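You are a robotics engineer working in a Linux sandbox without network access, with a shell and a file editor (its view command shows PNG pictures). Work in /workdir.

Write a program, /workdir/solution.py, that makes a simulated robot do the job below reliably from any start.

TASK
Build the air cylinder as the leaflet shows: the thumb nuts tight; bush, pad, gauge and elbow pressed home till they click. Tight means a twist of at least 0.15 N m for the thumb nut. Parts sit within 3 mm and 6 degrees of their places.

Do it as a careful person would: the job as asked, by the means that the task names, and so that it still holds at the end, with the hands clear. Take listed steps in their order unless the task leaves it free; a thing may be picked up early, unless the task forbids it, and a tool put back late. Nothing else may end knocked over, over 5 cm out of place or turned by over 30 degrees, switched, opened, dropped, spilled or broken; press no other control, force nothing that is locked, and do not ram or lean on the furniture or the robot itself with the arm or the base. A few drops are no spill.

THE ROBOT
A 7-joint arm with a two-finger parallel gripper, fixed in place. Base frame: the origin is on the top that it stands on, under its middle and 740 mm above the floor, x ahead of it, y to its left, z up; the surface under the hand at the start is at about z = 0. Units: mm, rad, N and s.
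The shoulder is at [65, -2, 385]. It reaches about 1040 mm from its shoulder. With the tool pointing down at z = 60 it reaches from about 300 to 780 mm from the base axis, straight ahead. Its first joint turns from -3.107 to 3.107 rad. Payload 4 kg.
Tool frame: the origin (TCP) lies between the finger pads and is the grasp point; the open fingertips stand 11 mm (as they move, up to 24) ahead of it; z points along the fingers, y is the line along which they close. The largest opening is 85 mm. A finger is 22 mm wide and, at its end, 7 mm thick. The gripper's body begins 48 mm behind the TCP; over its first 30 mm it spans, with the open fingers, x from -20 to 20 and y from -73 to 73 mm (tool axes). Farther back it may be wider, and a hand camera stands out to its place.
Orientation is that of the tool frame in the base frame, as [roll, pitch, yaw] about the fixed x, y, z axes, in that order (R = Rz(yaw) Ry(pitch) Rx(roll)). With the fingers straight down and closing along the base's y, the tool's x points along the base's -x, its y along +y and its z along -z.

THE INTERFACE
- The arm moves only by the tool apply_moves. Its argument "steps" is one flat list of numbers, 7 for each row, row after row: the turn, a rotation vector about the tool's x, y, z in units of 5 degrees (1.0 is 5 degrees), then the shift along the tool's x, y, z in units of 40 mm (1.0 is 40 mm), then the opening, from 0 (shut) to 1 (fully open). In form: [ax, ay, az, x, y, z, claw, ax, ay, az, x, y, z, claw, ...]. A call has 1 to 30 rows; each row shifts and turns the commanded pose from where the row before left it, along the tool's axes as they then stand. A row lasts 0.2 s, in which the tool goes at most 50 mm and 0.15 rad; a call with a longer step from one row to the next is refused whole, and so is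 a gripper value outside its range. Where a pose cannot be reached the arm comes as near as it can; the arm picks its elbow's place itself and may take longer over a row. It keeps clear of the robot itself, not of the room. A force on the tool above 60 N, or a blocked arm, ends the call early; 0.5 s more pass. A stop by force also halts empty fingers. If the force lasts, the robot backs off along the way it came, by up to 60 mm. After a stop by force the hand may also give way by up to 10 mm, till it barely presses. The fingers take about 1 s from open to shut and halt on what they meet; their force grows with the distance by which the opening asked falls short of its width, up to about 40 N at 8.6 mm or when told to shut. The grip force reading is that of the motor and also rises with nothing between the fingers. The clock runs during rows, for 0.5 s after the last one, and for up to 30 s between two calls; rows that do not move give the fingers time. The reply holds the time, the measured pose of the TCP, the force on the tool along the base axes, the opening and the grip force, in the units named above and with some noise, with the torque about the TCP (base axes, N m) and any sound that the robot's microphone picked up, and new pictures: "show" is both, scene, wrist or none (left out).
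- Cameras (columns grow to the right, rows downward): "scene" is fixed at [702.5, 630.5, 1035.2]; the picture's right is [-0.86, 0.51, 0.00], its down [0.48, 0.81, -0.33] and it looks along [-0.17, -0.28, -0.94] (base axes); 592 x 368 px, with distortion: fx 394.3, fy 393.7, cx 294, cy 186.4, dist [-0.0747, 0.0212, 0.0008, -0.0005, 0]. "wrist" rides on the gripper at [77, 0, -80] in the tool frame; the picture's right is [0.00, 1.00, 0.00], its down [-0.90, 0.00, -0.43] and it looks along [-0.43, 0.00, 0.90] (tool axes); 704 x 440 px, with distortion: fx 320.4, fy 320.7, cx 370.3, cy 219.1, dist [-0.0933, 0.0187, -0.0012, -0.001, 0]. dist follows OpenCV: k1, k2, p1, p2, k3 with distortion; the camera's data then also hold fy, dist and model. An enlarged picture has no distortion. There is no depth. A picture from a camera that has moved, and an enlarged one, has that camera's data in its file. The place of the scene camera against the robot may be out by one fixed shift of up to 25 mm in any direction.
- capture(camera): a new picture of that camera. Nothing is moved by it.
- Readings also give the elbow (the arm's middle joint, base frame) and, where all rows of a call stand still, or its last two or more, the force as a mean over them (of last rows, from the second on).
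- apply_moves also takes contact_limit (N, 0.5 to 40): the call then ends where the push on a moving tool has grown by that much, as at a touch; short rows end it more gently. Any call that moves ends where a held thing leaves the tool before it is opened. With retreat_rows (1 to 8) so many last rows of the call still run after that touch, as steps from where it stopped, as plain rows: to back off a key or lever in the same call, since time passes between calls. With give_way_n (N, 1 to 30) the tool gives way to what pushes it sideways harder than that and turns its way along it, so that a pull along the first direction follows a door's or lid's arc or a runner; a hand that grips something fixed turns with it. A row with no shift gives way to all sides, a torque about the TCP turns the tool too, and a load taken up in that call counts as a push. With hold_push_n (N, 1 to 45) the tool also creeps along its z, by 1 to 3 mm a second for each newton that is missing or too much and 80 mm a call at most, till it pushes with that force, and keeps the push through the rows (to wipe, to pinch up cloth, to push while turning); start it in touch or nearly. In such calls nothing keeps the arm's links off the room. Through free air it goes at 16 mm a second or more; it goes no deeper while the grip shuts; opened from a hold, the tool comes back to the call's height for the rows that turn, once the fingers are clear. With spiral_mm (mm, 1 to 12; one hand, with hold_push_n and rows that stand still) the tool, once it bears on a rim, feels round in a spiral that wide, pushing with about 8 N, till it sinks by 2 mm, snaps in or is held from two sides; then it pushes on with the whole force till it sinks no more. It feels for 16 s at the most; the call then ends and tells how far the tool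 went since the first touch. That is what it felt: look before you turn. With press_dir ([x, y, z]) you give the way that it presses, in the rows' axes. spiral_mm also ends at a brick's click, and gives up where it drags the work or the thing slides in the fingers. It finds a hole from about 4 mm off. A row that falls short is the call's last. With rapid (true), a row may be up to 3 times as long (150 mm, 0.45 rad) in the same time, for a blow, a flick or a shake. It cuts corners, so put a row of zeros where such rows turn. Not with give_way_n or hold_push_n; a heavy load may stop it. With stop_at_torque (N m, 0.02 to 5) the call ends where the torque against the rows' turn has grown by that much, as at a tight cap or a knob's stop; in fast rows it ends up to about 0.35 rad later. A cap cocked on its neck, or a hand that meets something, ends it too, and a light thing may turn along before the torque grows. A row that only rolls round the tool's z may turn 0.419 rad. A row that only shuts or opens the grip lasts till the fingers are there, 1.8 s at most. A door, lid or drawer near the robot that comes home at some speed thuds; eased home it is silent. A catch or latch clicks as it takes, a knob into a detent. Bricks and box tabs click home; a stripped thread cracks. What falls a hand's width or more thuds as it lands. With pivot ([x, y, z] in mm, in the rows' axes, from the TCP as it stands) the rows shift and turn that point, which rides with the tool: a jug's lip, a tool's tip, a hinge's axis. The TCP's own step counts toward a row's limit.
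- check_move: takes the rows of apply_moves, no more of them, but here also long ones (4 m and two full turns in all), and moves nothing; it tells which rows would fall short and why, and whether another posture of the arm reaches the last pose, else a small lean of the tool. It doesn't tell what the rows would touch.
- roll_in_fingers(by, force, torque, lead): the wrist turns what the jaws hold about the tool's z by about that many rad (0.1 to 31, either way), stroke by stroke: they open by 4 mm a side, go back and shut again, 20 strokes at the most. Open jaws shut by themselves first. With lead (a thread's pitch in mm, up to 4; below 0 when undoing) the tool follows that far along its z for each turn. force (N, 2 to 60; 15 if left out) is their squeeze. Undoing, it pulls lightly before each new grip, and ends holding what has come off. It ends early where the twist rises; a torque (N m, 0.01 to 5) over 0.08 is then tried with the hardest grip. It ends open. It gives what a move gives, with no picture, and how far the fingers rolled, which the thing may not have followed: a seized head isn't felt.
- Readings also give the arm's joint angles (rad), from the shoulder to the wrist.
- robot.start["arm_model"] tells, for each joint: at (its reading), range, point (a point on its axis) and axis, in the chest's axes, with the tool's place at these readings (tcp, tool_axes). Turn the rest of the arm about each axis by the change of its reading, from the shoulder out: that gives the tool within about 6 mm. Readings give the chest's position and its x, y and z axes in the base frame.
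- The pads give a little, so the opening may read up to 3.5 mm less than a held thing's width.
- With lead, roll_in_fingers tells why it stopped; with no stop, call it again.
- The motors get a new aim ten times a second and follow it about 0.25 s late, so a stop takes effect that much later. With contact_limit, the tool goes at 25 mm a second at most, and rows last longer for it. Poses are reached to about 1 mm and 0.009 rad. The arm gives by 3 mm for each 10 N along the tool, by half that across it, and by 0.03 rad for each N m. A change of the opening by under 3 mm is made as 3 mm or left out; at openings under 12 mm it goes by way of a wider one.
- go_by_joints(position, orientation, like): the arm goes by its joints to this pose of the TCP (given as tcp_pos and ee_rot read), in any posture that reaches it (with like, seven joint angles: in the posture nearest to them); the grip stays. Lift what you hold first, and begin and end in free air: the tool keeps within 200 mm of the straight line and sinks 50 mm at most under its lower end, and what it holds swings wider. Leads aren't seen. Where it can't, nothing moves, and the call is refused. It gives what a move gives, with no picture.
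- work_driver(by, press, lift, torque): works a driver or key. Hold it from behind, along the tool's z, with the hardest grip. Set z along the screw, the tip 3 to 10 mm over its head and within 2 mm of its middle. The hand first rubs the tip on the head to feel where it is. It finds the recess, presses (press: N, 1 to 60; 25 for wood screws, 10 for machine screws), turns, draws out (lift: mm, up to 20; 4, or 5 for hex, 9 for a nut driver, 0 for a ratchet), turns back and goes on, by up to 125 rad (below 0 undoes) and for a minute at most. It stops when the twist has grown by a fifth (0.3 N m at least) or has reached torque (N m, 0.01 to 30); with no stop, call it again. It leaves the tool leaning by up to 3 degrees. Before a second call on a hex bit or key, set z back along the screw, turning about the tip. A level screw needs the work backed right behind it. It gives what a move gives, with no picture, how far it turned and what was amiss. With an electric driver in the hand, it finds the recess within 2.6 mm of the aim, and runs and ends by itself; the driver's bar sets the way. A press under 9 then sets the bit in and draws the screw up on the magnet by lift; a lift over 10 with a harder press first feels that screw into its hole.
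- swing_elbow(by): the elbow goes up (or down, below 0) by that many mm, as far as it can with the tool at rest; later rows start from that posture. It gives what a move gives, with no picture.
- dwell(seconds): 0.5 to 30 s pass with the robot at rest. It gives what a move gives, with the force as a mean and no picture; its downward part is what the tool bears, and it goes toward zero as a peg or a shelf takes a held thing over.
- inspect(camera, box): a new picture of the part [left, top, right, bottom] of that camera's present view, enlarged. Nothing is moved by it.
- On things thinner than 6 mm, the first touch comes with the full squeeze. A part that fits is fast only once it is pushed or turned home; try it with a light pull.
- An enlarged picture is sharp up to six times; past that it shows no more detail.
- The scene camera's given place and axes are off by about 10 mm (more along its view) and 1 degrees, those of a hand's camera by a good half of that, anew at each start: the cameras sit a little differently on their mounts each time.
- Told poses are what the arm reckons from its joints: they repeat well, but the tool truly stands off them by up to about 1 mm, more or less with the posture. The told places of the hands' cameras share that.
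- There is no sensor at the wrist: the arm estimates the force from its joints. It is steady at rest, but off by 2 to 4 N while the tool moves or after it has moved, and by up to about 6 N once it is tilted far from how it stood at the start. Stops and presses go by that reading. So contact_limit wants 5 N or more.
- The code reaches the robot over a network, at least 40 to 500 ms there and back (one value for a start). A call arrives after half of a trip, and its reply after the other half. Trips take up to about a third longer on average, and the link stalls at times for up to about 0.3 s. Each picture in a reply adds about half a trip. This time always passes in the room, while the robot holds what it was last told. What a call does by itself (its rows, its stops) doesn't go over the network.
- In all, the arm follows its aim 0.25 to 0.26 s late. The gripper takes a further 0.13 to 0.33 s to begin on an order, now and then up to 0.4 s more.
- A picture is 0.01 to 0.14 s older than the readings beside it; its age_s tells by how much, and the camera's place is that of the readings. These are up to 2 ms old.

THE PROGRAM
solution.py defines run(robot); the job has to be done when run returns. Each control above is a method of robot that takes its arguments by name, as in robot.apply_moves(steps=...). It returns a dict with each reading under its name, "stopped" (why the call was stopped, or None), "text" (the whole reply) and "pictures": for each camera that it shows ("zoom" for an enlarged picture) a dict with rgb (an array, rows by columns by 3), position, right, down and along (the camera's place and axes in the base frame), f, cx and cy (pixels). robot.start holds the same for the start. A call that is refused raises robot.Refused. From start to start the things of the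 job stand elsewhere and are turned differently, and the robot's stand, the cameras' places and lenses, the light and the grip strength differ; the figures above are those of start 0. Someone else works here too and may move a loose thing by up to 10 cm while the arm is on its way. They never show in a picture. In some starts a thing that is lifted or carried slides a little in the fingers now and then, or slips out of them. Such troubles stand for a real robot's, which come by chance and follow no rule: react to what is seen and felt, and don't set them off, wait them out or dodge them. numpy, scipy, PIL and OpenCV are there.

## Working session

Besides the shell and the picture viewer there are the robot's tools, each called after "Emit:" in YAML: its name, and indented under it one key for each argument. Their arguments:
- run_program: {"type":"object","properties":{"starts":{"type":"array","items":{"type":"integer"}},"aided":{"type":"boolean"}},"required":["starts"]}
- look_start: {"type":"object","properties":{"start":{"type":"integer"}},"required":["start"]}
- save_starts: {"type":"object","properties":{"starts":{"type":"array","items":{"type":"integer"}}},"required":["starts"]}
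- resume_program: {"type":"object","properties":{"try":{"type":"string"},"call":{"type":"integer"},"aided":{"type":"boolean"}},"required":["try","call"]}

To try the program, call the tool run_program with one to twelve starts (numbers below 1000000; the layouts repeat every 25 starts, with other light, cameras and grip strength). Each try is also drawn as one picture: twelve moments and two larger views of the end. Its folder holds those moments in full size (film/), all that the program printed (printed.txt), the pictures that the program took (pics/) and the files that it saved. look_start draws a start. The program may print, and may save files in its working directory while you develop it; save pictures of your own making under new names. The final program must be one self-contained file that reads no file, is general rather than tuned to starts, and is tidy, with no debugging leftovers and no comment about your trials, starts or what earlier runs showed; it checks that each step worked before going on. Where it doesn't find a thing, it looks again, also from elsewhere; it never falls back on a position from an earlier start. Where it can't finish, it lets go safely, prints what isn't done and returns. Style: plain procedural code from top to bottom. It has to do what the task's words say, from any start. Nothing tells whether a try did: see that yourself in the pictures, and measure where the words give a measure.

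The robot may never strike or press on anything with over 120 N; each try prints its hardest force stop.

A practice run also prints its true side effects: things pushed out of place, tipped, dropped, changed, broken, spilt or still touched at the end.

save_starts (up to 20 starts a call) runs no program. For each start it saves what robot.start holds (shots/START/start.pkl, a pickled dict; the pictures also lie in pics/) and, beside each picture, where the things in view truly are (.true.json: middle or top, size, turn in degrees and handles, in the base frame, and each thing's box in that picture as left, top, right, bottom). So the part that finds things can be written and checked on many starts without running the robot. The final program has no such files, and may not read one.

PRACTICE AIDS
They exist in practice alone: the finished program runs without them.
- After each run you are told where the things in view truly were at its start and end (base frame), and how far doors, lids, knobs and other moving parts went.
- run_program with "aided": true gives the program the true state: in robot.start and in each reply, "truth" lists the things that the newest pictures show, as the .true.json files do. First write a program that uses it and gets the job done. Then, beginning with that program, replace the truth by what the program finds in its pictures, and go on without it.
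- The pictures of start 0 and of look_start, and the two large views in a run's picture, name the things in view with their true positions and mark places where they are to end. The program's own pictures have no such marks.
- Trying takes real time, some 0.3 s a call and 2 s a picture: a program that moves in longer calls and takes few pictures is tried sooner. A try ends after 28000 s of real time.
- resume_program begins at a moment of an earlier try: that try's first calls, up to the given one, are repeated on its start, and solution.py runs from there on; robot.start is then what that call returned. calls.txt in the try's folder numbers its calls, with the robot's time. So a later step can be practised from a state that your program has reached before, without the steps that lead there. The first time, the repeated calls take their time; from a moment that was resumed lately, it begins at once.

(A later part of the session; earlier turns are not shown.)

```bash
cd /workdir && cat src/p5_plan.py
```

```text
# ---------------------------------------------------------------- planning how to hold a part

def grips(kind):
    """Ways to hold a part: the tool's poses in the part's frame, the widths held, and costs."""
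    if ('grips', kind) not in S:
        found = []
        for (width, low, high, base), slant in itertools.product(GRIPS[kind], np.radians(np.arange(-180, 180, 15))):
            tip, axis = fingertip(width), np.outer(np.arange(low + 0.25, high, 0.5), Z)
            boxes = hand_boxes(width + 2)[:11]
            for x, z in itertools.product(np.arange(-9, 10, 3), np.arange(high + 5, low - 6, -1 - (high - low) // 13)):
                T = frame((x, 0, z), Y * slant) @ DOWN @ frame(-tip * Z)
                p = apply(inv(T), axis)
                on = (abs(p[:, 0]) < 10.5) & (p[:, 2] < tip - 0.5) & (p[:, 2] > tip - 30)
                if on.sum() >= 9 and gap(base @ T, boxes, cloud(kind)) > 0.6:
                    cost = 15 / min(on.sum(), 40) + abs(p[on, 0].mean()) / 15 + axis[on, 2].mean() / 150
                    found.append((base @ T, width, cost + (width < 15 and kind == 'elbow')))
        S['grips', kind] = [np.array(column) for column in zip(*found)]
    return S['grips', kind]


def twins(kind, T):
    """The poses in which a part looks as it does at T; for a round part, starting from one whose y is level."""
    count = dict(cap=4, elbow=1).get(kind, 24)
    if count == 24:
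        level = np.cross(Z, T[:3, 2]) if abs(T[2, 2]) < 0.995 else S['fixture'][:3, 1]
        T = T @ spin(Z, heading(level @ T[:3, :3]) - PI / 2)
    return [T @ spin(Z, a) for a in np.arange(count) * 2 * PI / count]


def lowest(kind, T):
    return apply(T, cloud(kind))[:, 2].min()


def site(thing, poses, floor, rises, backs=(), margins=(4,), costs=0.0):
    """A place where a part is to be taken or left.

    The part may have any of the poses. The fingertips stay over the floor, and open by one of the margins. The hand
    needs room higher up by each of the rises, and farther back along its fingers by each of the backs."""
    points = obstacles(poses[0][:3, 3], thing)
    return dict(kind=thing['kind'], poses=np.array(poses), floor=floor, rises=rises, backs=backs, margins=margins, costs=costs,
                points=points[np.linalg.norm(points - poses[0][:3, 3], axis=1) < 480], straight=False)


def site_of(thing):
    kind, T = thing['kind'], thing['pose']
    return site(thing, twins(kind, T), max(0, lowest(kind, T) - 0.5), (0, 25), (15, 35, 60), (7, 3))


def seat_site(thing, seat, yaws=(0,)):
    kind = thing['kind']
    arrives, _, let_go, ends = HEIGHTS[kind]
    poses = [T for yaw in yaws for T in twins(kind, frame((let_go - ends) * Z) @ seat @ spin(Z, yaw))]
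    floor = dict(nut=126.5, tube=100.5, ring=100.5, spring=100.5).get(kind, 0)
    place = site(thing, poses, floor, np.linspace(0, arrives - let_go + 30, 7), costs=3 * np.abs(yaws))
    return dict(place, straight=kind == 'piston')


def bench(thing):
    """A bare place on the table with room to lean the hand either way across it, and that way's heading."""
    spots_, points = S['bare'][::7], obstacles(S['fixture'][:3, 3], thing)
    room = cKDTree(points[:, :2]).query(spots_[:, :2])[0].clip(0, 110)
    appeal = room - abs(np.linalg.norm(spots_, axis=1) - 540) / 5 - np.linalg.norm(spots_ - S['fixture'][:3, 3], axis=1) / 20
    spots_ = spots_[np.argsort(-appeal - S['dice'].uniform(0, 15, len(appeal)))]
    for spot, skew in itertools.product(spots_[:400:4], (0, 0.4, -0.4)):
        yaw = heading(spot - SHOULDER) + PI / 2 + skew
        tools = [frame(spot + 40 * Z, Z * a) @ spin(Y, -1) @ DOWN for a in (yaw, yaw + PI)]
        if postures(tools)[0].max() < 0.5 and min(gap(T, hand_boxes(50), points) for T in tools) > 25:
            return spot, yaw
    return spots_[0], heading(spots_[0]) + PI / 2


def bench_site(thing, tilt, spot, yaw):
    """The site for putting a part down at a tilt; one that is laid on its side may be let go just over the table."""
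    kind, poses, costs = thing['kind'], [], []
    for turn, roll, drop in itertools.product((0, PI), (0, PI), (0, 2, 4) if tilt % 180 else (0,)):
        R = spin(Z, yaw + turn) @ spin(Y, np.radians(tilt)) @ spin(Z, roll)
        T = placed(R, spot - apply(R, middle(kind)) * (1, 1, 0) + (drop - lowest(kind, R)) * Z)
        poses += [T] if tilt % 180 or kind == 'elbow' else [T @ spin(Z, a + roll / 4) for a in (0, 0.4, 1.6, 2)]
        costs += [0.25 * drop] * (len(poses) - len(costs))
    return site(thing, poses, 0, (0, 25, 60), costs=np.array(costs))


def rough_costs(place):
    """For every grip and every pose of the site: the tool's pose, and a cost from its lean, height and wrist roll."""
    holds, widths, _ = grips(place['kind'])
    tools = place['poses'] @ holds[:, None]
    up = tools[..., 2, :3]
    over = (tools[..., 2, 3] - place['floor'] + up[..., 2] * fingertip(widths)[:, None] - abs(up[..., 0]) * 11
            - abs(up[..., 1]) * (widths[:, None] / 2 + 7 + place['margins'][-1]))
    lean = np.arccos((-up[..., 2]).clip(-1, 1))
    fine = (lean < 1.15) & (over > 1.4)
    if place['straight']:
        fine &= (abs(holds[:, :2, 2:]).max((1, 2)) < 1e-6)[:, None]
    costs = np.full(fine.shape, np.inf)
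    strains, rolls = postures(tools[fine])
    costs[fine] = (place['costs'] + lean ** 2 + 0.7 / over.clip(1))[fine] + strains + 0.05 * rolls ** 2
    for T in S['failed']:
        costs += 5 * ((np.linalg.norm(tools[..., :3, 3] - T[:3, 3], axis=-1) < 30)
                      & ((tools[..., :3, :3] * T[:3, :3]).sum((-1, -2)) > 2.88))
    return tools, costs


def crowding(place, tools, widths):
    """A quick cost for how near to other things the fingers and the camera come at many tool poses."""
    balls = [(x, y, z, 3) for x in (-8, 0, 8) for y in (-6.5, 6.5) for z in (-3, -12)]
    balls += [(0, y, z, r) for y, z, r in ((16, -52, 12), (-16, -52, 12), (35, -100, 19), (-35, -100, 19))]
    balls = np.array(balls + [(80, 0, -117, 14), (-43, 0, -123, 12)], float)
    P = balls[:, :3] + widths[:, None, None] / 2 * np.outer(np.sign(balls[:, 1]), Y) + fingertip(widths)[:, None, None] * Z
    P = P @ tools[:, :3, :3].transpose(0, 2, 1) + tools[:, None, :3, 3]
    room = (cKDTree(place['points']).query(P, distance_upper_bound=32)[0] - balls[:, 3]).min(1)
    return np.where((room > 1) & ((P[:, 12:, 2] - balls[12:, 3]).min(1) > 1), 2.5 / room.clip(1, 10), np.inf)


def checked(place, tool, width):
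    """The true cost of crowding for one tool pose, and the opening with which it is least."""
    way = [frame(rise * Z) @ tool for rise in place['rises']] + [tool @ frame(-back * Z) for back in place['backs']]
    options = []
    for margin in place['margins']:
        boxes, least = np.vstack([hand_boxes(width + 2 * margin), hand_boxes(width)[:2]]), 10
        for number, T in enumerate(way):
            room = min(gap(T, boxes, place['points']), clearance(T, boxes[2:-2], place['points'][:0]))
            least = min(least, room + number if room > 1.2 else 0)
            if not least:
                break
        options.append((2.5 / least + 0.1 * (place['margins'][0] - margin) if least else np.inf, width + 2 * margin))
        if least > 6:
            break
    return min(options)


def best_move(start, end):
    """The cheapest grip that works at both sites, as the width held and the tool pose and opening at each; or None."""
    holds, widths, own = grips(start['kind'])
    sites, openings = (start, end), {}
    tools, rough = zip(*map(rough_costs, sites))
    costs = [c.copy() for c in rough]
    for side in (1, 0):
        k = np.isfinite(costs[side]) & np.isfinite(costs[1 - side].min(1))[:, None]
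        costs[side][k] += crowding(sites[side], tools[side][k], widths[k.nonzero()[0]])
    for _ in range(900):
        totals = own + costs[0].min(1) + costs[1].min(1)
        if np.isinf(totals.min()):
            return None
        g = totals.argmin()
        keys = [(side, g, costs[side][g].argmin()) for side in (0, 1)]
        if all(key in openings for key in keys):
            take, leave = [dict(tool=tools[side][g, i], pose=sites[side]['poses'][i], opening=openings[side, g, i])
                           for side, g, i in keys]
            return dict(take=take, leave=leave, width=widths[g], cost=totals.min())
        side, g, i = next(key for key in keys if key not in openings)
        extra, openings[side, g, i] = checked(sites[side], tools[side][g, i], widths[g])
        costs[side][g, i] = rough[side][g, i] + extra - 0.1
        for side, g, i in openings:
            costs[side][g, i] -= 0.01
    return None


def plan_move(thing, seat):
    """The next move for a part: to its seat if one grip will do, else to where it is handier to take."""
    kind, start = thing['kind'], site_of(thing)
    move = seat is not None and best_move(start, seat_site(thing, seat))
    if move:
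        return dict(move, to='seat')
    if seat is not None and kind == 'elbow':
        off = np.linalg.norm(turn_of(inv(seat) @ thing['pose'])) if thing['pose'][2, 2] > 0.9 else 4
        yaws = [yaw for yaw in np.arange(-12, 12) * PI / 12 if abs(yaw) < off - 0.15]
        move = yaws and best_move(start, seat_site(thing, seat, yaws))
        if move:
            return dict(move, to='port')
    spot = bench(thing)
    for tilt in dict(elbow=[94, 180], cap=[0], piston=[0, 98]).get(kind, [0, 90, 180]):
        move = best_move(start, bench_site(thing, tilt, *spot))
        if move:
            return dict(move, to='bench')
    poses = [spin(Z, yaw) @ placed(T, (0, 0, 0)) for yaw in np.arange(12) * PI / 6 for T in start['poses'][::6]]
    move = best_move(start, site(thing, [placed(R, spot[0] - lowest(kind, R) * Z) for R in poses], 0, (0, 25, 60)))
    return move and dict(move, to='bench')
```

```bash
cd /workdir && cat src/p6_hand.py
```

```text
# ---------------------------------------------------------------- looking closely

def two_views(point, size):
    """Pictures of a point from two sides."""
    views, outward = [], heading(point - SHOULDER)
    side = 1 if S['joints'][6] > 0 else -1
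    bearing = outward + side * (0.8 if np.linalg.norm(point[:2]) < 700 else 1.5)
    for slope in (0.8, 0.45):
        if look_from(point, Z + slope * spin(Z, bearing)[:3, 0], 170 + 0.6 * size):
            views.append(picture(point, size))
            bearing = heading(camera(views[-1])[:3, 3] - point)
        bearing -= np.sign(wrap(bearing - outward) + 1e-9) * (1.7 if np.linalg.norm(point[:2]) < 700 else -1.7)
    return views


def settled(kind, T, views):
    """The pose with its better end up, and set exactly on end if it nearly is."""
    if kind in EITHER_END_UP and T[2, 2] < 0:
        T = T @ frame(height(kind) * Z, PI * X)
    if abs(T[2, 2]) > np.cos(0.03 + 1.2 / np.ptp(cloud(kind), axis=0).max()):
        centre = apply(T, middle(kind))
        T = frame(centre) @ swing(T[:3, 2], Z * np.sign(T[2, 2])) @ frame(-centre) @ T
        T = fit(views, SHAPES[kind], T, (2, 2, 2, 1e-4, 1e-4, 0.1), middle(kind), (0.8, 0.5))[0]
    return T


def locate(thing):
    """Measures a loose part where it was last seen, or finds it near there; returns whether it did."""
    kind, point = thing['kind'], apply(thing['pose'], Z * height(thing['kind']) / 2)
    others = [t for t in S['things'] if t is not thing]
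    for size, radius in ((70 + height(kind), 30 + height(kind) / 2), (340, 170)):
        views = two_views(point, size)
        if not views:
            continue
        found = search(kind, views, spots(views, point, radius), 3) + [rate(kind, thing['pose'], views)]
        found = [f for f in found if not any(overlap(kind, f[1], t['kind'], t['pose']) for t in others)]
        score, T = max(found, key=lambda f: f[0], default=(0, None))
        keep(f"locate{_D['calls']}", views=views, kind=kind, found=found)
        note('locate', kind, size, [round(float(f[0]), 2) for f in sorted(found, key=lambda f: -f[0])[:4]])
        if score > (0.8 if kind == 'barrel' else 1.0):
            thing['pose'] = settled(kind, T, views)
            note('  at', thing['pose'][:3, 3], 'tilt', np.degrees(angle_between(T[:3, 2], Z)), 'low', lowest(kind, thing['pose']), 'moved', apply(T, Z * height(kind) / 2) - point)
            if radius < 170 and np.linalg.norm(apply(T, Z * height(kind) / 2) - point) < 25:
                return True
            return locate(thing)
    return False


def measure_load():
    """Measures how the held part sits in the fingers; returns the picture."""
    thing = S['held']
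    kind, grip = thing['kind'], thing['grip']
    view = picture(apply(S['tool'] @ grip, Z * height(kind) / 2), 75 + 0.8 * np.ptp(cloud(kind), axis=0).max())
    own = dict(view, tool=np.eye(4))
    slack = (0.1 if kind == 'spring' else 1, 0.2, 2, 0.004, 0.05, 0.1 if kind == 'cap' else 0.004)
    pivot = apply(inv(grip), Z * (fingertip(S['width']) - 6))
    first = fit([own], SHAPES[kind], grip, slack, pivot)
    guess = climb(kind, np.array([grip] * 8), [own], (3, 0.3, 4), (0.01, 0.15, 0.1 if kind == 'cap' else 0.01), 12)[0][0]
    second = fit([own], SHAPES[kind], guess, slack, pivot)
    T, agreement = second if second[1] > first[1] + 0.06 else first
    keep(f"load{_D['calls']}", views=[view], kind=kind, grip=grip, found=T)
    note('load', kind, first[1], second[1], 'shift', apply(T, pivot) - apply(grip, pivot), 'turn', np.degrees(turn_of(T @ inv(grip))), 'w', S['width'])
    if agreement > 0.35:
        thing['grip'] = T
    return view


def built():
    """The fixture with the parts that are fitted."""
    return [s for t in S['things'] if t['fitted'] for s in moved(SHAPES[t['kind']], t['pose'])]


def drift(views, screens=()):
    """The small shift that puts the fixture and what is fitted to it where these pictures show them."""
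    T, agreement = fit(views, built(), np.eye(4), (1, 1, 0.3, 1e-4, 1e-4, 1e-4), S['fixture'][:3, 3], (1.5, 0.8, 0.5), screens)
    note('drift', apply(T, S['fixture'][:3, 3]) - S['fixture'][:3, 3], agreement)
    return T


# ---------------------------------------------------------------- taking and leaving

def raised(T, by):
    return frame(by * Z) @ T


def set_opening(opening):
    follow([], opening, rest=1)


def pick(thing, move):
    """Grips the part and lifts it; returns whether it is in the hand."""
    kind, take = thing['kind'], move['take']
    before = take['tool'] @ frame(-60 * Z)
    if not reach(before, take['opening'], 2, take['tool']):
        note('no way to', before[:3, 3])
        S['failed'].append(take['tool'])
        return False
    view = picture(apply(take['pose'], Z * height(kind) / 2), 60 + np.ptp(cloud(kind), axis=0).max())
    T, agreement = fit([view], SHAPES[kind], take['pose'], (2, 2, 0.2, 1e-3, 1e-3, 1e-3), middle(kind))
    shift = (T - take['pose'])[:3, 3]
    note('pick', kind, 'agree', agreement, 'merit', merit(kind, T[None], [view])[0], 'shift', shift, 'open', take['opening'])
    if agreement < 0.3 or np.linalg.norm(shift) > 3:
        return False
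    goal = frame(shift) @ take['tool']
    follow([goal @ frame(-25 * Z)], rest=1)
    follow([goal], rest=1, contact_limit=8)
    short = (inv(S['tool']) @ goal)[2, 3]
    if short > 2.5:
        tips = [(x, y, fingertip(S['width'])) for x in (-8, 0, 8) for y in (-S['width'] / 2 - 4, S['width'] / 2 + 4)]
        S['clutter'] = np.vstack([S['clutter'], apply(S['tool'], tips)])
        follow([before])
        return False
    grip = inv(take['tool']) @ take['pose']
    grip[[0, 2], 3] = (inv(S['tool']) @ frame(shift) @ take['pose'])[[0, 2], 3]
    set_opening(0)
    note('gripped', S['width'], 'of', move['width'], 'off', (inv(goal) @ S['tool'])[:3, 3], _D['reply']['finger_force'])
    if not -4.5 < S['width'] - move['width'] < 2.5:
        S['failed'].append(take['tool'])
        set_opening(take['opening'])
        follow([before])
        return False
    S['held'] = thing
    thing.update(grip=grip, width=S['width'], source=take)
    if follow([raised(S['tool'], 12)], stride=5, contact_limit=20):
        let_go(take['opening'], 40)
        return False
    follow([raised(S['tool'], 14), raised(S['tool'], 14) @ frame(-30 * Z)], stride=15)
    return True


def unload():
    """Notes that the held part stays where it now is."""
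    thing, S['held'] = S['held'], None
    if thing:
        thing['pose'] = S['tool'] @ thing['grip']


def let_go(opening, by):
    """Opens the fingers and raises the hand."""
    unload()
    set_opening(opening)
    follow([raised(S['tool'], 12)], stride=6)
    follow([raised(S['tool'], by)])


def steer(goal):
    """Brings the tool to a pose close by as exactly as the arm allows."""
    for _ in range(3):
        follow([goal], stride=15, rest=1)
        if np.linalg.norm((S['tool'] - goal)[:3, 3]) < 0.45:
            break


def put_down(thing, leave):
    """Sets the held part on the table."""
    above = raised(leave['tool'], 25)
    if not reach(above, None, 2, leave['tool']):
        S['failed'].append(leave['tool'])
        raise RuntimeError('there is no way to put the part down')
    measure_load()
    goal = leave['pose'] @ inv(thing['grip'])
    steer(raised(goal, 10))
    follow([raised(goal, -0.5)], rest=1, contact_limit=6)
    let_go(leave['opening'], 50)


# ---------------------------------------------------------------- fitting and fastening

def downward():
    """Straight down, in the tool's axes."""
    return (-S['tool'][2, :3]).tolist()


def insert(thing, leave):
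    """Lines the held part up over its seat and lowers it till it meets something; returns the seat as it then sees it."""
    kind = thing['kind']
    arrives, enters, stops, _ = HEIGHTS[kind]
    pose, engaged = raised(leave['pose'], -stops), ENGAGED.get(kind, stops + 1.7)
    if reach(raised(pose, arrives) @ inv(thing['grip']), None, 1, leave['tool']):
        if arrives > enters + 20:
            measure_load()
        for attempt in range(5):
            steer(raised(pose, enters + 7) @ inv(thing['grip']))
            view = measure_load()
            here = drift([view], moved(SHAPES[kind], S['tool'] @ thing['grip'])) @ pose
            here = frame(0.4 * attempt * spin(Z, 2.4 * attempt)[:3, 0]) @ here
            steer(raised(here, enters + 4) @ inv(thing['grip']))
            note('lined', (S['tool'] @ thing['grip'] - raised(here, enters + 4))[:3, 3], 'F', S['force'])
            follow([raised(here, stops - 1) @ inv(thing['grip'])], stride=4, rest=1, contact_limit=8)
            note('lowered to', level(here), 'of', stops, 'off', (S['tool'] @ thing['grip'] - here)[:2, 3], 'F', S['force'])
            if level(here) > engaged and kind in PRESSED and attempt:
                follow([], rest=3, hold_push_n=12, spiral_mm=4, press_dir=downward())
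                note('spiral to', level(here), 'off', (S['tool'] @ thing['grip'] - here)[:2, 3], _brief(_D['reply']))
            if level(here) < engaged:
                return here
            follow([raised(S['tool'], max(0, enters + 3 - level(here)))], stride=8)
    S['failed'].append(leave['tool'])
    raise RuntimeError(f'the {kind} was not brought into its seat')


def level(base):
    """How high the held part's foot is over a pose."""
    return (inv(base) @ S['tool'] @ S['held']['grip'])[2, 3]


def roll_rows(by, pace, opening):
    count = int(abs(by) / pace) + 1
    return [0, 0, float(np.degrees(by / count)) / 5, 0, 0, 0, opening / WIDEST] * count


def free_roll(most):
    """How far, up to a limit, the arm can roll the tool from where it stands."""
    for by in np.linspace(most, 0, 7):
        if arm_follows([S['tool'] @ spin(Z, a) for a in np.linspace(0, by, 12)]):
            return by
    return 0.0


def on_nut(place, yaw):
    """The tool's pose for holding a nut whose foot is at that place, with the knuckles over the piston rod."""
    tips = max(place[2] + 10.5, S['fixture'][2, 3] + 127.5)
    return frame((*place[:2], tips + fingertip(22)), Z * yaw) @ DOWN


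def take_hold(nut):
    """Sets the open fingers round a nut on its rod and rolls them back; returns how far they can roll from there."""
    place, points = nut['pose'][:3, 3], obstacles(nut['pose'][:3, 3], nut)
    tools = [on_nut(place, yaw) for yaw in np.arange(12) * PI / 6]
    strains, rolls = postures(tools)
    for k in np.argsort(strains + abs(rolls))[:5]:
        if gap(tools[k], hand_boxes(31), points) > 1 and reach(raised(tools[k], 45), 31, 1, tools[k]):
            steer(raised(tools[k], 16))
            if follow([tools[k]], stride=5, contact_limit=10):
                continue
            ahead = free_roll(1.8)
            back = free_roll(ahead - 3.6)
            call('apply_moves', steps=roll_rows(back, 0.4, 31))
            if ahead - back > 1.2:
                return ahead - back
    raise RuntimeError('a nut cannot be reached')


def run_down(nut):
    """Spins a nut down its rod by the turns that it has left to go, stroke by stroke, in a light grip."""
    count = int(2 * PI * nut['turns'] / take_hold(nut)) + 1
    by = 2 * PI * nut['turns'] / count
    for stroke in range(count):
        lead = PITCH * by / (2 * PI)
        sink = S['tool'][2, 3] - on_nut(nut['pose'][:3, 3] - lead * Z, 0)[2, 3]
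        rows = roll_rows(0, 1, 31) + roll_rows(-by * (stroke > 0), 0.4, 31) + [0, 0, 0, 0, 0, float(sink) / 80, 31 / WIDEST]
        stopped = call('apply_moves', steps=rows + roll_rows(0, 1, 19) + roll_rows(by, 0.4, 19))['stopped']
        note('stroke', by, S['tool'][:3, 3], S['width'], S['force'], S['joints'])
        if stopped or S['width'] < 20.3:
            break
        nut.update(pose=raised(nut['pose'], -lead), turns=nut['turns'] - by / (2 * PI))
    let_go(31, 35)
    if nut['turns'] > 0.01:
        raise RuntimeError('the nut did not run down')


def tighten(nut):
    """Turns a nut in the hardest grip till it resists time after time with the twist wanted; returns the strokes taken."""
    stroke = min(take_hold(nut), 2.8)
    start = on_nut(nut['pose'][:3, 3], heading(S['tool'][:3, 0]))
    for strokes in range(1, 8):
        steer(start)
        set_opening(0)
        follow([S['tool'] @ spin(Z, stroke - 1)], stop_at_torque=2.5 * TIGHT)
        note('  turned', stroke, bool(_D['reply']['stopped']), _D['reply']['torque'][2], S['width'], _D['reply']['finger_force'])
        resisted = 0
        for _ in range(4):
            call('dwell', seconds=1.5)
            resisted += bool(call('apply_moves', steps=roll_rows(0.25, 0.06, 0), stop_at_torque=TIGHT)['stopped'])
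        note('  resisted', resisted, [n for n in _high(call('capture', camera='wrist')) if abs(n[0][0] - nut['pose'][0, 3]) + abs(n[0][1] - nut['pose'][1, 3]) < 9])
        set_opening(31)
        if resisted >= 3:
            break
    let_go(31, 35)
    return strokes


def snapped():
    return 'snap' in S['heard'] or 'click' in S['heard']


def press_home(thing):
    """Presses a part that sits in its seat straight down with the fingertips, till it snaps in."""
    opening = 15 if thing['kind'] == 'bush' else 0
    top = apply(thing['pose'], Z * height(thing['kind']))
    points, boxes = obstacles(top, thing), hand_boxes(opening)
    yaws, slants = np.array(list(itertools.product(np.arange(24) * PI / 12, (0, -0.15, 0.15, -0.35, 0.35)))).T
    tools = [frame(top, Z * yaw) @ DOWN @ spin(Y, slant) @ frame((9 * np.sign(slant), 0, -fingertip(opening)))
             for yaw, slant in zip(yaws, slants)]
    room = np.array([min(gap(raised(T, rise), boxes[2:], points) for rise in (-5, 10, 30)) for T in tools])
    strains, rolls = postures(tools)
    for k in np.argsort(strains + 0.05 * rolls ** 2 + 4 / room.clip(0.1, 12) + 8 * abs(slants))[:4]:
        if room[k] > 1.5 and reach(raised(tools[k], 45), opening, 1, tools[k]):
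            steer(raised(tools[k], 6))
            follow([raised(tools[k], -9)], stride=3, contact_limit=8)
            note('touch', (S['tool'] - tools[k])[:3, 3], S['force'], 'room', room[k], 'slant', slants[k])
            follow([], rest=15, hold_push_n=42, press_dir=downward())
            note('pressed', (S['tool'] - tools[k])[:3, 3], _brief(_D['reply']))
            follow([raised(S['tool'], 8)], stride=4)
            follow([raised(tools[k], 45)], stride=15)
            if snapped():
                return True
    return False


def seen_off(kind, seat):
    """The part's pose against its seat, as pictures show it; None if they do not show it there."""
    for size in (110 + height(kind) / 2, 190):
        views = two_views(apply(seat, Z * height(kind) / 2), size)
        T, agreement = fit(views, SHAPES[kind], seat, (1, 1, 2, 0.02, 0.02, 0.08), middle(kind), screens=built())
        score = agreement + merit(kind, T[None], views)[0]
        keep(f"check_{kind}{_D['calls']}", views=views, kind=kind, seat=seat)
        note('check', kind, len(views), score, (inv(seat) @ T)[:3, 3], np.degrees(turn_of(inv(seat) @ T)))
        if score > 0.6:
            return inv(seat) @ T
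    return None
```

```bash
cd /workdir && cat src/p9_run.py; cat dev/hook.py; cat dev/only.py; cat dev/env.py; cat dev/h2.py; cat dev/k2.py; cat dev/sum.py; cat dev/el.sh
```

```text
# ---------------------------------------------------------------- the job

def prepare(robot):
    """Finds the fixture and measures the camera's place on the hand."""
    S.clear()
    lens = robot.start['pictures']['wrist']
    take_readings(robot.start)
    mount = inv(S['tool']) @ camera_pose(lens)
    S.update({'told mount': mount}, robot=robot, arm=robot.start['arm_model'], lens=lens, mount=mount, opening=WIDEST,
             held=None, swung=False, things=[], mistaken=[], failed=[], heard='', room=skin(STAND, 12)[0], clutter=np.zeros((0, 3)), table=280,
             dice=np.random.default_rng(0))
    follow([placed(S['tool'], [*S['tool'][:2, 3], max(370, S['tool'][2, 3])])])
    scene = robot.start['pictures']['scene']
    furnish(facing_leaflet(upright(find_fixture(scene)), scene))
    straighten_arm()
    S['table'] = 150
    furnish(facing_ports(*calibrate(S['fixture'])))
    S['things'] = [dict(kind='fixture', pose=S['fixture'], fitted=True)]


def seat_of(kind, number=0):
    x, y = RODS[number] if kind == 'nut' else dict(gauge=(-76, 0), elbow=(76, 0)).get(kind, (0, 0))
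    return S['fixture'] @ frame((x, y, HEIGHTS[kind][3]))


def loose(kinds):
    """The loose parts of these kinds, the nearest to the fixture first."""
    return sorted((t for t in S['things'] if t['kind'] in kinds and not t['fitted']),
                  key=lambda t: np.linalg.norm((t['pose'] - S['fixture'])[:2, 3]))


def apart(a, b):
    return cKDTree(apply(a['pose'], cloud(a['kind']))).query(apply(b['pose'], cloud(b['kind'])))[0].min()


def free_hand():
    """Puts down a part that is still held: where it was taken, or else on a bare place."""
    thing = S['held']
    if thing is None:
        return
    leave = thing['source']
    if any(T is leave['tool'] for T in S['failed']):
        spot, R = bench(thing)[0], placed(leave['pose'], (0, 0, 0))
        pose = placed(spin(Z, heading(spot - SHOULDER) - heading(leave['pose'][:3, 3] - SHOULDER)) @ R,
                      spot - lowest(thing['kind'], R) * Z)
        leave = dict(leave, pose=pose, tool=pose @ inv(thing['grip']))
    put_down(thing, leave)


def move_aside(thing):
    """Puts a loose part on a bare place."""
    for _ in range(4):
        try:
            free_hand()
            move = locate(thing) and plan_move(thing, None)
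            if not move:
                return
            if pick(thing, move):
                return put_down(thing, move['leave'])
        except RuntimeError as trouble:
            print(f'Trying again: {trouble}.')
            note('TROUBLE', trouble)


def make_room():
    """Moves parts that lean on an earlier one, or that the growing cylinder would put out of reach."""
    for thing in loose(ORDER[1:]):
        kind, known = thing['kind'], S['things']
        earlier = ORDER[:ORDER.index(kind) + 4 * (kind == 'nut')]
        in_the_way = any(apart(thing, t) < 4 and abs(thing['pose'][2, 2]) < 0.99 and kind == 'piston' for t in loose(earlier))
        if not in_the_way and np.linalg.norm((thing['pose'] - S['fixture'])[:2, 3]) < 140:
            S['things'] = [t for t in known if t is thing or t['kind'] not in earlier]
            S['things'] += [dict(kind=k, pose=seat_of(k, earlier[:i].count(k)), fitted=True) for i, k in enumerate(earlier)]
            move = plan_move(thing, None)
            S['things'], in_the_way = known, not move or move['cost'] > 5
        note('room', kind, in_the_way)
        if in_the_way:
            move_aside(thing)


def in_seat(thing, seat):
    """Whether a part stands in its seat, though perhaps not yet home."""
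    kind, off = thing['kind'], inv(seat) @ thing['pose']
    highest = ENGAGED[kind] - HEIGHTS[kind][3] if kind in ENGAGED else 3
    return (np.hypot(*off[:2, 3]) < 2.5 and -3 < off[2, 3] < highest and off[2, 2] > 0.99
            and (kind != 'elbow' or abs(turn_of(off)[2]) < 0.06))


def next_move(kind, seat):
    """Finds a loose part of this kind, if need be by looking round afresh, and plans its next move (None if in its seat)."""
    for skew in (None, 0.9, -0.9):
        if skew is not None:
            take_stock(survey(skew))
            S['mistaken'] = []
        for thing in loose([kind]):
            if not locate(thing):
                S['mistaken'].append((kind, thing['pose']))
                continue
            if in_seat(thing, seat):
                return thing, None
            move = plan_move(thing, seat)
            for other in [t for t in loose(ORDER) if not move and t is not thing and apart(thing, t) < 45]:
                move_aside(other)
                move = plan_move(thing, seat)
                if move:
                    break
            if move:
                note('plan', move['to'], move['cost'], [round(np.degrees(angle_between(move[k]['tool'][:3, 2], -Z))) for k in ('take', 'leave')])
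                return thing, move
    raise LookupError(f'no {kind} was found within reach')


def fasten(thing, seat):
    """Spins or presses a part that stands in its seat; returns whether it is then seen to sit right."""
    kind = thing['kind']
    if kind == 'nut':
        thing['pose'] = placed(seat, [*thing['pose'][:2, 3], seat[2, 3] + 0.1 + PITCH * thing.setdefault('turns', 0)])
        if thing['turns'] > 0.1:
            run_down(thing)
    if kind == 'elbow' and not snapped():
        off = seen_off(kind, raised(seat, 3))
        if off is None or abs(turn_of(off)[2]) > 0.06:
            return False
    if kind in PRESSED and not press_home(thing):
        return False
    off = seen_off(kind, seat)
    if kind == 'nut' and off is not None and off[2, 3] > 1.5:
        thing['turns'] = (off[2, 3] - 0.7) / PITCH
        return False
    return off is not None and (abs(off[2, 3]) < 3 or kind in PRESSED)


def fit_part(kind, seat):
    """Brings one part into its seat, by way of the table if it has to be turned over or taken anew."""
    S['heard'], S['failed'] = '', []
    for _ in range(14):
        try:
            free_hand()
            thing, move = next_move(kind, seat)
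            if move:
                if not pick(thing, move):
                    continue
                if move['to'] == 'bench':
                    put_down(thing, move['leave'])
                    continue
                S['heard'], thing['turns'] = '', FREE_TURNS
                base = insert(thing, move['leave'])
                let_go(move['leave']['opening'], HEIGHTS[kind][0] - level(base) + 20)
                keep(f"in_{kind}{_D['calls']}", move=move)
            if (move is None or move['to'] == 'seat') and fasten(thing, seat):
                thing.update(pose=placed(seat, [*thing['pose'][:2, 3], seat[2, 3]]) if kind == 'nut' else seat, fitted=True)
                return
        except RuntimeError as trouble:
            print(f'Trying again: {trouble}.')
            note('TROUBLE', trouble)
    raise LookupError(f'the {kind} would not go into its place')


def tighten_nuts():
    """Tightens the nuts crosswise, round after round, till none of them takes more than one stroke."""
    nuts = [t for t in S['things'] if t['kind'] == 'nut' and t['fitted']]
    for rounds in range(1, 7):
        if max([tighten(nut) for nut in nuts]) == 1 and rounds >= 3:
            return True
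    return False


def give_up():
    """Sets down whatever is held and draws the hand clear."""
    for _ in range(2):
        try:
            free_hand()
        except RuntimeError as trouble:
            print(f'Trying again: {trouble}.')
    if S['held']:
        follow([raised(S['tool'], -S['tool'][2, 3])], stride=5, contact_limit=6)
        let_go(S['width'] + 12, 40)


def run(robot):
    left, tight = list(ORDER), False
    try:
        prepare(robot)
        views = survey()
        learn_colours(views)
        take_stock(views)
        S['table'] = 0
        keep('survey', views=views)
        make_room()
        while left:
            kind = left[0]
            fit_part(kind, seat_of(kind, ORDER.count(kind) - left.count(kind)))
            keep(f"done_{kind}{_D['calls']}")
            left.pop(0)
            if kind == 'nut' and 'nut' not in left:
                tight = tighten_nuts()
    except (LookupError, RuntimeError, robot.Refused) as trouble:
        note(_tb.format_exc())
        print(f'Stopped: {trouble}.')
        give_up()
    left += [] if tight else ['tightening the thumb nuts']
    print(f"Not done: {', '.join(left)}." if left else 'The air cylinder is built.')

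# ---- development hook
import pickle as _pk, time as _tm, traceback as _tb
np.set_printoptions(suppress=True, precision=1, linewidth=200)
cv2.setNumThreads(1)
_D = dict(calls=0, truth={}, log=open('log.txt', 'w'), clock=0)
def _fmt(a):
    return ' '.join(f'{x:.2f}' if isinstance(x, (float, np.floating)) else str(x) for x in a)
def note(*a):
    print(f"[{_D['calls']} {_D['clock']:.0f}s]", _fmt(a), file=_D['log'], flush=True)
def _strip(x):
    if isinstance(x, dict): return {k: _strip(v) for k, v in x.items() if k != 'coarse'}
    if isinstance(x, list): return [_strip(v) for v in x]
    return x
def keep(name, **data):
    st = {k: v for k, v in S.items() if isinstance(k, str) and k not in ('robot', 'odds') and (k not in ('room', 'clutter', 'bare', 'lens') or not name.startswith(('locate', 'load', 'check')))}
    st['odds_views'] = None
    if not name.startswith(('locate', 'load', 'check')): st['odds'] = S.get('odds')
    _pk.dump(dict(S=st, truth=_D['truth'], calls=_D['calls'], **_strip(data)), open(f"{name}.pkl", 'wb'))
def _brief(r):
    return ' '.join(l for l in r['text'].split('\n') if l.split(':')[0] not in ('clock','ee_rot','joint angles','elbow','chest position','chest axes','wrist_force',"joints allow a turn about the tool's z of") and not l.startswith('truth'))[:700]
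def _high(r):
    return [(t['centre'],t['tilt'],t['yaw']) for t in r.get('truth') or [] if t['name']=='thumb nut' and t['centre'][2]>100]
_call = call
def call(control, **kw):
    r = _call(control, **kw)
    _D['calls'] += 1; _D['clock'] = r.get('clock', _D['clock'])
    for t in r.get('truth') or []:
        key = t['name'] if t['name'] != 'thumb nut' else (t['name'], *[round(c / 6) for c in t['centre']])
        _D['truth'][key] = t
    if 'joint angles' in r:
        _D['q'] = r['joint angles']
        if (r['stopped'] and 'as much as was asked' not in r['stopped']) or control == 'go_by_joints' or 'sound' in r['text'] or 'click' in r['text'] or 'short' in r['text']:
            note('  <', control, r['stopped'], 'q', np.array(r['joint angles']), 'F', S['force'], '|', ' '.join(l for l in r['text'].split('\n') if l.split(':')[0] not in ('clock','tcp_pos','ee_rot','wrist_force','torque','grip_width','finger_force','joint angles','elbow','chest position','chest axes') and not l.startswith('truth'))[:300])
    _D['reply'] = r
    return r
_run = run
def run(robot):
    t = _tm.time()
    try:
        _run(robot)
    except Exception:
        note(_tb.format_exc()); print(_tb.format_exc()[-100:])
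    note('end real', _tm.time() - t, 'cpu', _tm.process_time())
# dev: fit only some kinds, the others stand in as obstacles
_fit_part=fit_part
def fit_part(kind, seat):
    if kind in _ONLY: return _fit_part(kind, seat)
    S['ghost']=np.vstack([S.get('ghost',np.zeros((0,3))),apply(seat,cloud(kind))])
_obstacles=obstacles
def obstacles(near, leave_out=None):
    return np.vstack([_obstacles(near, leave_out), S.get('ghost',np.zeros((0,3)))[::2]])
if 'nut' not in _ONLY: tighten_nuts=lambda: True
import sys,pickle,glob,json,time,os
sys.path.insert(0,'/workdir/dev')
for _f in sorted(glob.glob('/workdir/src/p*.py')): exec(compile(open(_f).read(),_f,'exec'))
from mont import mont
np.set_printoptions(suppress=True,precision=2,linewidth=170)
def note(*a): pass
S['dice']=np.random.default_rng(0); S['failed']=[]
def draw(v,items,k=1,step=1.5,img=None):
    im=cv2.resize(v['rgb'][...,::-1].copy(),None,fx=k,fy=k,interpolation=cv2.INTER_CUBIC) if img is None else img
    for shape,T,*col in items:
        C=inv(camera(v))@T
        P,_=outline(shape,inv(C)[:3,3],step)
        for u in (project(v,apply(C,P))+.5)*k-.5:
            if abs(u).max()<4000: cv2.circle(im,(int(u[0]*16),int(u[1]*16)),9,col[0] if col else (255,0,255),-1,cv2.LINE_AA,4)
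    return im
def crop(v,items,P,size,out=300,step=1.5):
    Pc=apply(inv(camera(v)),P); k=out/(size*v['f']/Pc[2]); u=project(v,Pc)
    A=np.array([[k,0,out/2-k*u[0]],[0,k,out/2-k*u[1]]])
    w=dict(v,rgb=cv2.warpAffine(v['rgb'],A,(out,out),flags=cv2.INTER_CUBIC if k>1 else cv2.INTER_AREA),f=v['f']*k,centre=v['centre']*k+A[:,2])
    return draw(w,items,1,step)
KIND={'clear barrel':'barrel','piston':'piston','stop tube':'tube','bumper ring':'ring','return spring':'spring','front cap':'cap','thumb nut':'nut','guide bush':'bush','rod pad':'pad','small gauge':'gauge','port elbow':'elbow'}
def load(k):
    d=pickle.load(open(f'/workdir/data/{k}.pkl' if isinstance(k,int) else k,'rb')); S.update(d['S']); S['dice']=np.random.default_rng(0)
    d['true']=[(KIND[t['name']],np.array(t['centre']),t['tilt'],t['yaw'],t['foot_top_z']) for t in d['truth'].values() if t['name'] in KIND]
    if 'views' in d: learn_colours(d['views'])
    return d
def state(run,name):
    run=glob.glob(f'/workdir/runs/{run}*')[0] if not run.startswith('/') else run
    base=sorted(glob.glob(run+'/survey.pkl')+glob.glob(run+'/done_*.pkl'))
    if base: S.update(pickle.load(open(base[0],'rb'))['S'])
    d=pickle.load(open(f'{run}/{name}.pkl','rb')); S.update(d['S']); S['dice']=np.random.default_rng(0); S['heard']=''; S.setdefault('failed',[])
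    return d
def ik_to(goal):
    j=S['joints'].copy()
    for g in between(S['tool'],goal,60):
        for _ in range(3):
            T,points,axes=links(j); J=np.c_[np.cross(axes,T[:3,3]-points),axes].T
            j=j+J.T@np.linalg.solve(J@J.T+1e-6*np.eye(6),np.r_[(g-T)[:3,3],turn_of(g@inv(T))])
    S['joints'],S['tool']=j,goal
exec(open('/workdir/dev/env.py').read())
cv2.setNumThreads(1)
GT,_=pickle.load(open('data/gt.pkl','rb'))
for k in map(int,sys.argv[1:]):
    d=load(k); furnish(S['fixture']); S['table']=0; S['held']=None
    S['things']=[dict(kind='fixture',pose=S['fixture'],fitted=True)]+[dict(kind=o[0],pose=o[1],fitted=False) for o in GT[k]]
    for t in S['things'][1:]:
        T=t['pose']; kind=t['kind']
        if kind in EITHER_END_UP and T[2,2]<0: T=T@frame(Z*height(kind),X*PI)
        if abs(T[2,2])>np.cos(.16) and kind not in('barrel',):
            c=apply(T,middle(kind)); T=swing(T[:3,2],Z*np.sign(T[2,2]))@T; T[:3,3]+=c-apply(T,middle(kind))
        l=lowest(kind,T); T[2,3]+=(9 if l>4.5 else 0)-l; t['pose']=T
    map_clutter(d['views']); out=[]; t0=time.time(); rods=list(RODS)
    for kind in ORDER:
        th=next(t for t in S['things'] if t['kind']==kind and not t['fitted'])
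        xy=rods.pop(0) if kind=='nut' else dict(gauge=(-76,0),elbow=(76,0)).get(kind,(0,0))
        seat=S['fixture']@frame((*xy,HEIGHTS[kind][3])); steps=[]
        for i in range(5):
            move=plan_move(th,seat)
            if not move: steps.append('FAIL'+str(apply(inv(S['fixture']),th['pose'][:3,3]).astype(int))+f"r{np.linalg.norm(th['pose'][:2,3]):.0f}"); break
            a,b,c=move['take'],move['leave'],move['cost']; final=move['to']=='seat'; th['left']=move['to']
            la,lb=[int(round(np.degrees(angle_between(x['tool'][:3,2],-Z)))) for x in (a,b)]
            steps.append(f"{la}>{lb}{'B%d'%round(np.degrees(angle_between(b['pose'][:3,2],Z))) if move['to']=='bench' else ''}{'P%d'%round(np.degrees(turn_of(inv(seat)@b['pose'])[2])) if move['to']=='port' else ''}:{c:.1f}")
            if final: break
            T=b['pose'].copy(); T[2,3]-=lowest(kind,T)*(move['to']!='port'); th['pose']=T
        if len(steps)>2 or 'FAIL' in steps[-1] or c>4.2 or kind=='elbow': out.append(kind+' '+' '.join(steps))
        th.update(pose=seat,fitted=True)
    print(k,f'{time.time()-t0:.0f}s',' | '.join(out),flush=True)
exec(open('/workdir/dev/env.py').read())
cv2.setNumThreads(1)
GT,_=pickle.load(open('data/gt.pkl','rb'))
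def setup(k):
    d=load(k); furnish(S['fixture']); S['table']=0; S['held']=None
    S['things']=[dict(kind='fixture',pose=S['fixture'],fitted=True)]+[dict(kind=o[0],pose=o[1],fitted=False) for o in GT[k]]
    for t in S['things'][1:]:
        T=t['pose']; kind=t['kind']
        if kind in EITHER_END_UP and T[2,2]<0: T=T@frame(Z*height(kind),X*PI)
        if abs(T[2,2])>np.cos(.16) and kind not in('barrel',):
            c=apply(T,middle(kind)); T=swing(T[:3,2],Z*np.sign(T[2,2]))@T; T[:3,3]+=c-apply(T,middle(kind))
        l=lowest(kind,T); T[2,3]+=(9 if l>4.5 else 0)-l; t['pose']=T
    map_clutter(d['views']); return d
if __name__=='__main__':
  for k,kind in ((18,'elbow'),(21,'nut')):
    d=setup(k)
    th=max(loose([kind]),key=lambda t:np.linalg.norm(t['pose'][:2,3]))
    print(k,kind,'\n',th['pose'],'\nin fixture',apply(inv(S['fixture']),th['pose'][:3,3]),'fix yaw',np.degrees(heading(S['fixture'][:3,0])),'base in fix',apply(inv(S['fixture']),(0,0,0)))
    print('near',[(t['kind'],round(apart(th,t))) for t in S['things'] if t is not th and apart(th,t)<120])
    pl=site_of(th); tools,c=rough_costs(pl); f=np.isfinite(c); print('rough',f.sum())
    holds,widths,own=grips(kind)
    cr=crowding(pl,tools[f],widths[f.nonzero()[0]]); print('crowd',np.isfinite(cr).sum())
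    T=tools[f][np.isfinite(cr)]; W=widths[f.nonzero()[0]][np.isfinite(cr)]
    ok=[(checked(pl,t,w),np.degrees(angle_between(t[:3,2],-Z)).round(),w) for t,w in list(zip(T,W))[::max(1,len(T)//60)]]
    print(sum(np.isfinite(o[0][0]) for o in ok),len(ok),[o for o in ok if np.isfinite(o[0][0])][:5])
    vs=facing(d['views'],th['pose'][:3,3])
    ims=[crop(v,[(SHAPES[kind],th['pose'])],th['pose'][:3,3],260,400) for v in vs[:2]]
    cv2.imwrite(f'/tmp/f{k}.png',np.hstack(ims))
  cv2.imwrite('/tmp/f.png',np.vstack([cv2.resize(cv2.imread(f'/tmp/f{k}.png'),(800,400)) for k in (18,21)]))
import sys,glob,re
for d in sorted(glob.glob(f'/workdir/runs/{sys.argv[1]}*'),key=lambda d:int(d.split('start')[1])):
    L=open(d+'/log.txt').read().split('\n')
    checks=[re.search(r'check (\w+) \d ([\d.-]+)',l) for l in L]; checks=[c for c in checks if c]
    bad=[l[:110] for l in L if re.search('TROUBLE|Error|no way',l)]
    print(d.split('/')[-1],'checks',len(checks),'last',checks and checks[-1].group(1),'picks',sum(' pick ' in l for l in L),'noroute',sum('no route' in l for l in L),L[-2][:60] if len(L)>1 else '')
    for b in bad[:int(sys.argv[2]) if len(sys.argv)>2 else 4]: print('    ',b)
f=runs/$1/log.txt; n=$(grep -n "$2" $f | head -1 | cut -d: -f1); tail -n +$n $f | grep -vE "no route|drift|lined|stroke|^ +(File|[a-z~])" | sed -E 's/; the commanded.*//; s/ low .*//; s/tcp_pos.*mean force/F/; s/torque.*finger_force: [0-9.]+//; s/ +/ /g; s/\.00//g' | cut -c1-${4:-110} | head -$3
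```

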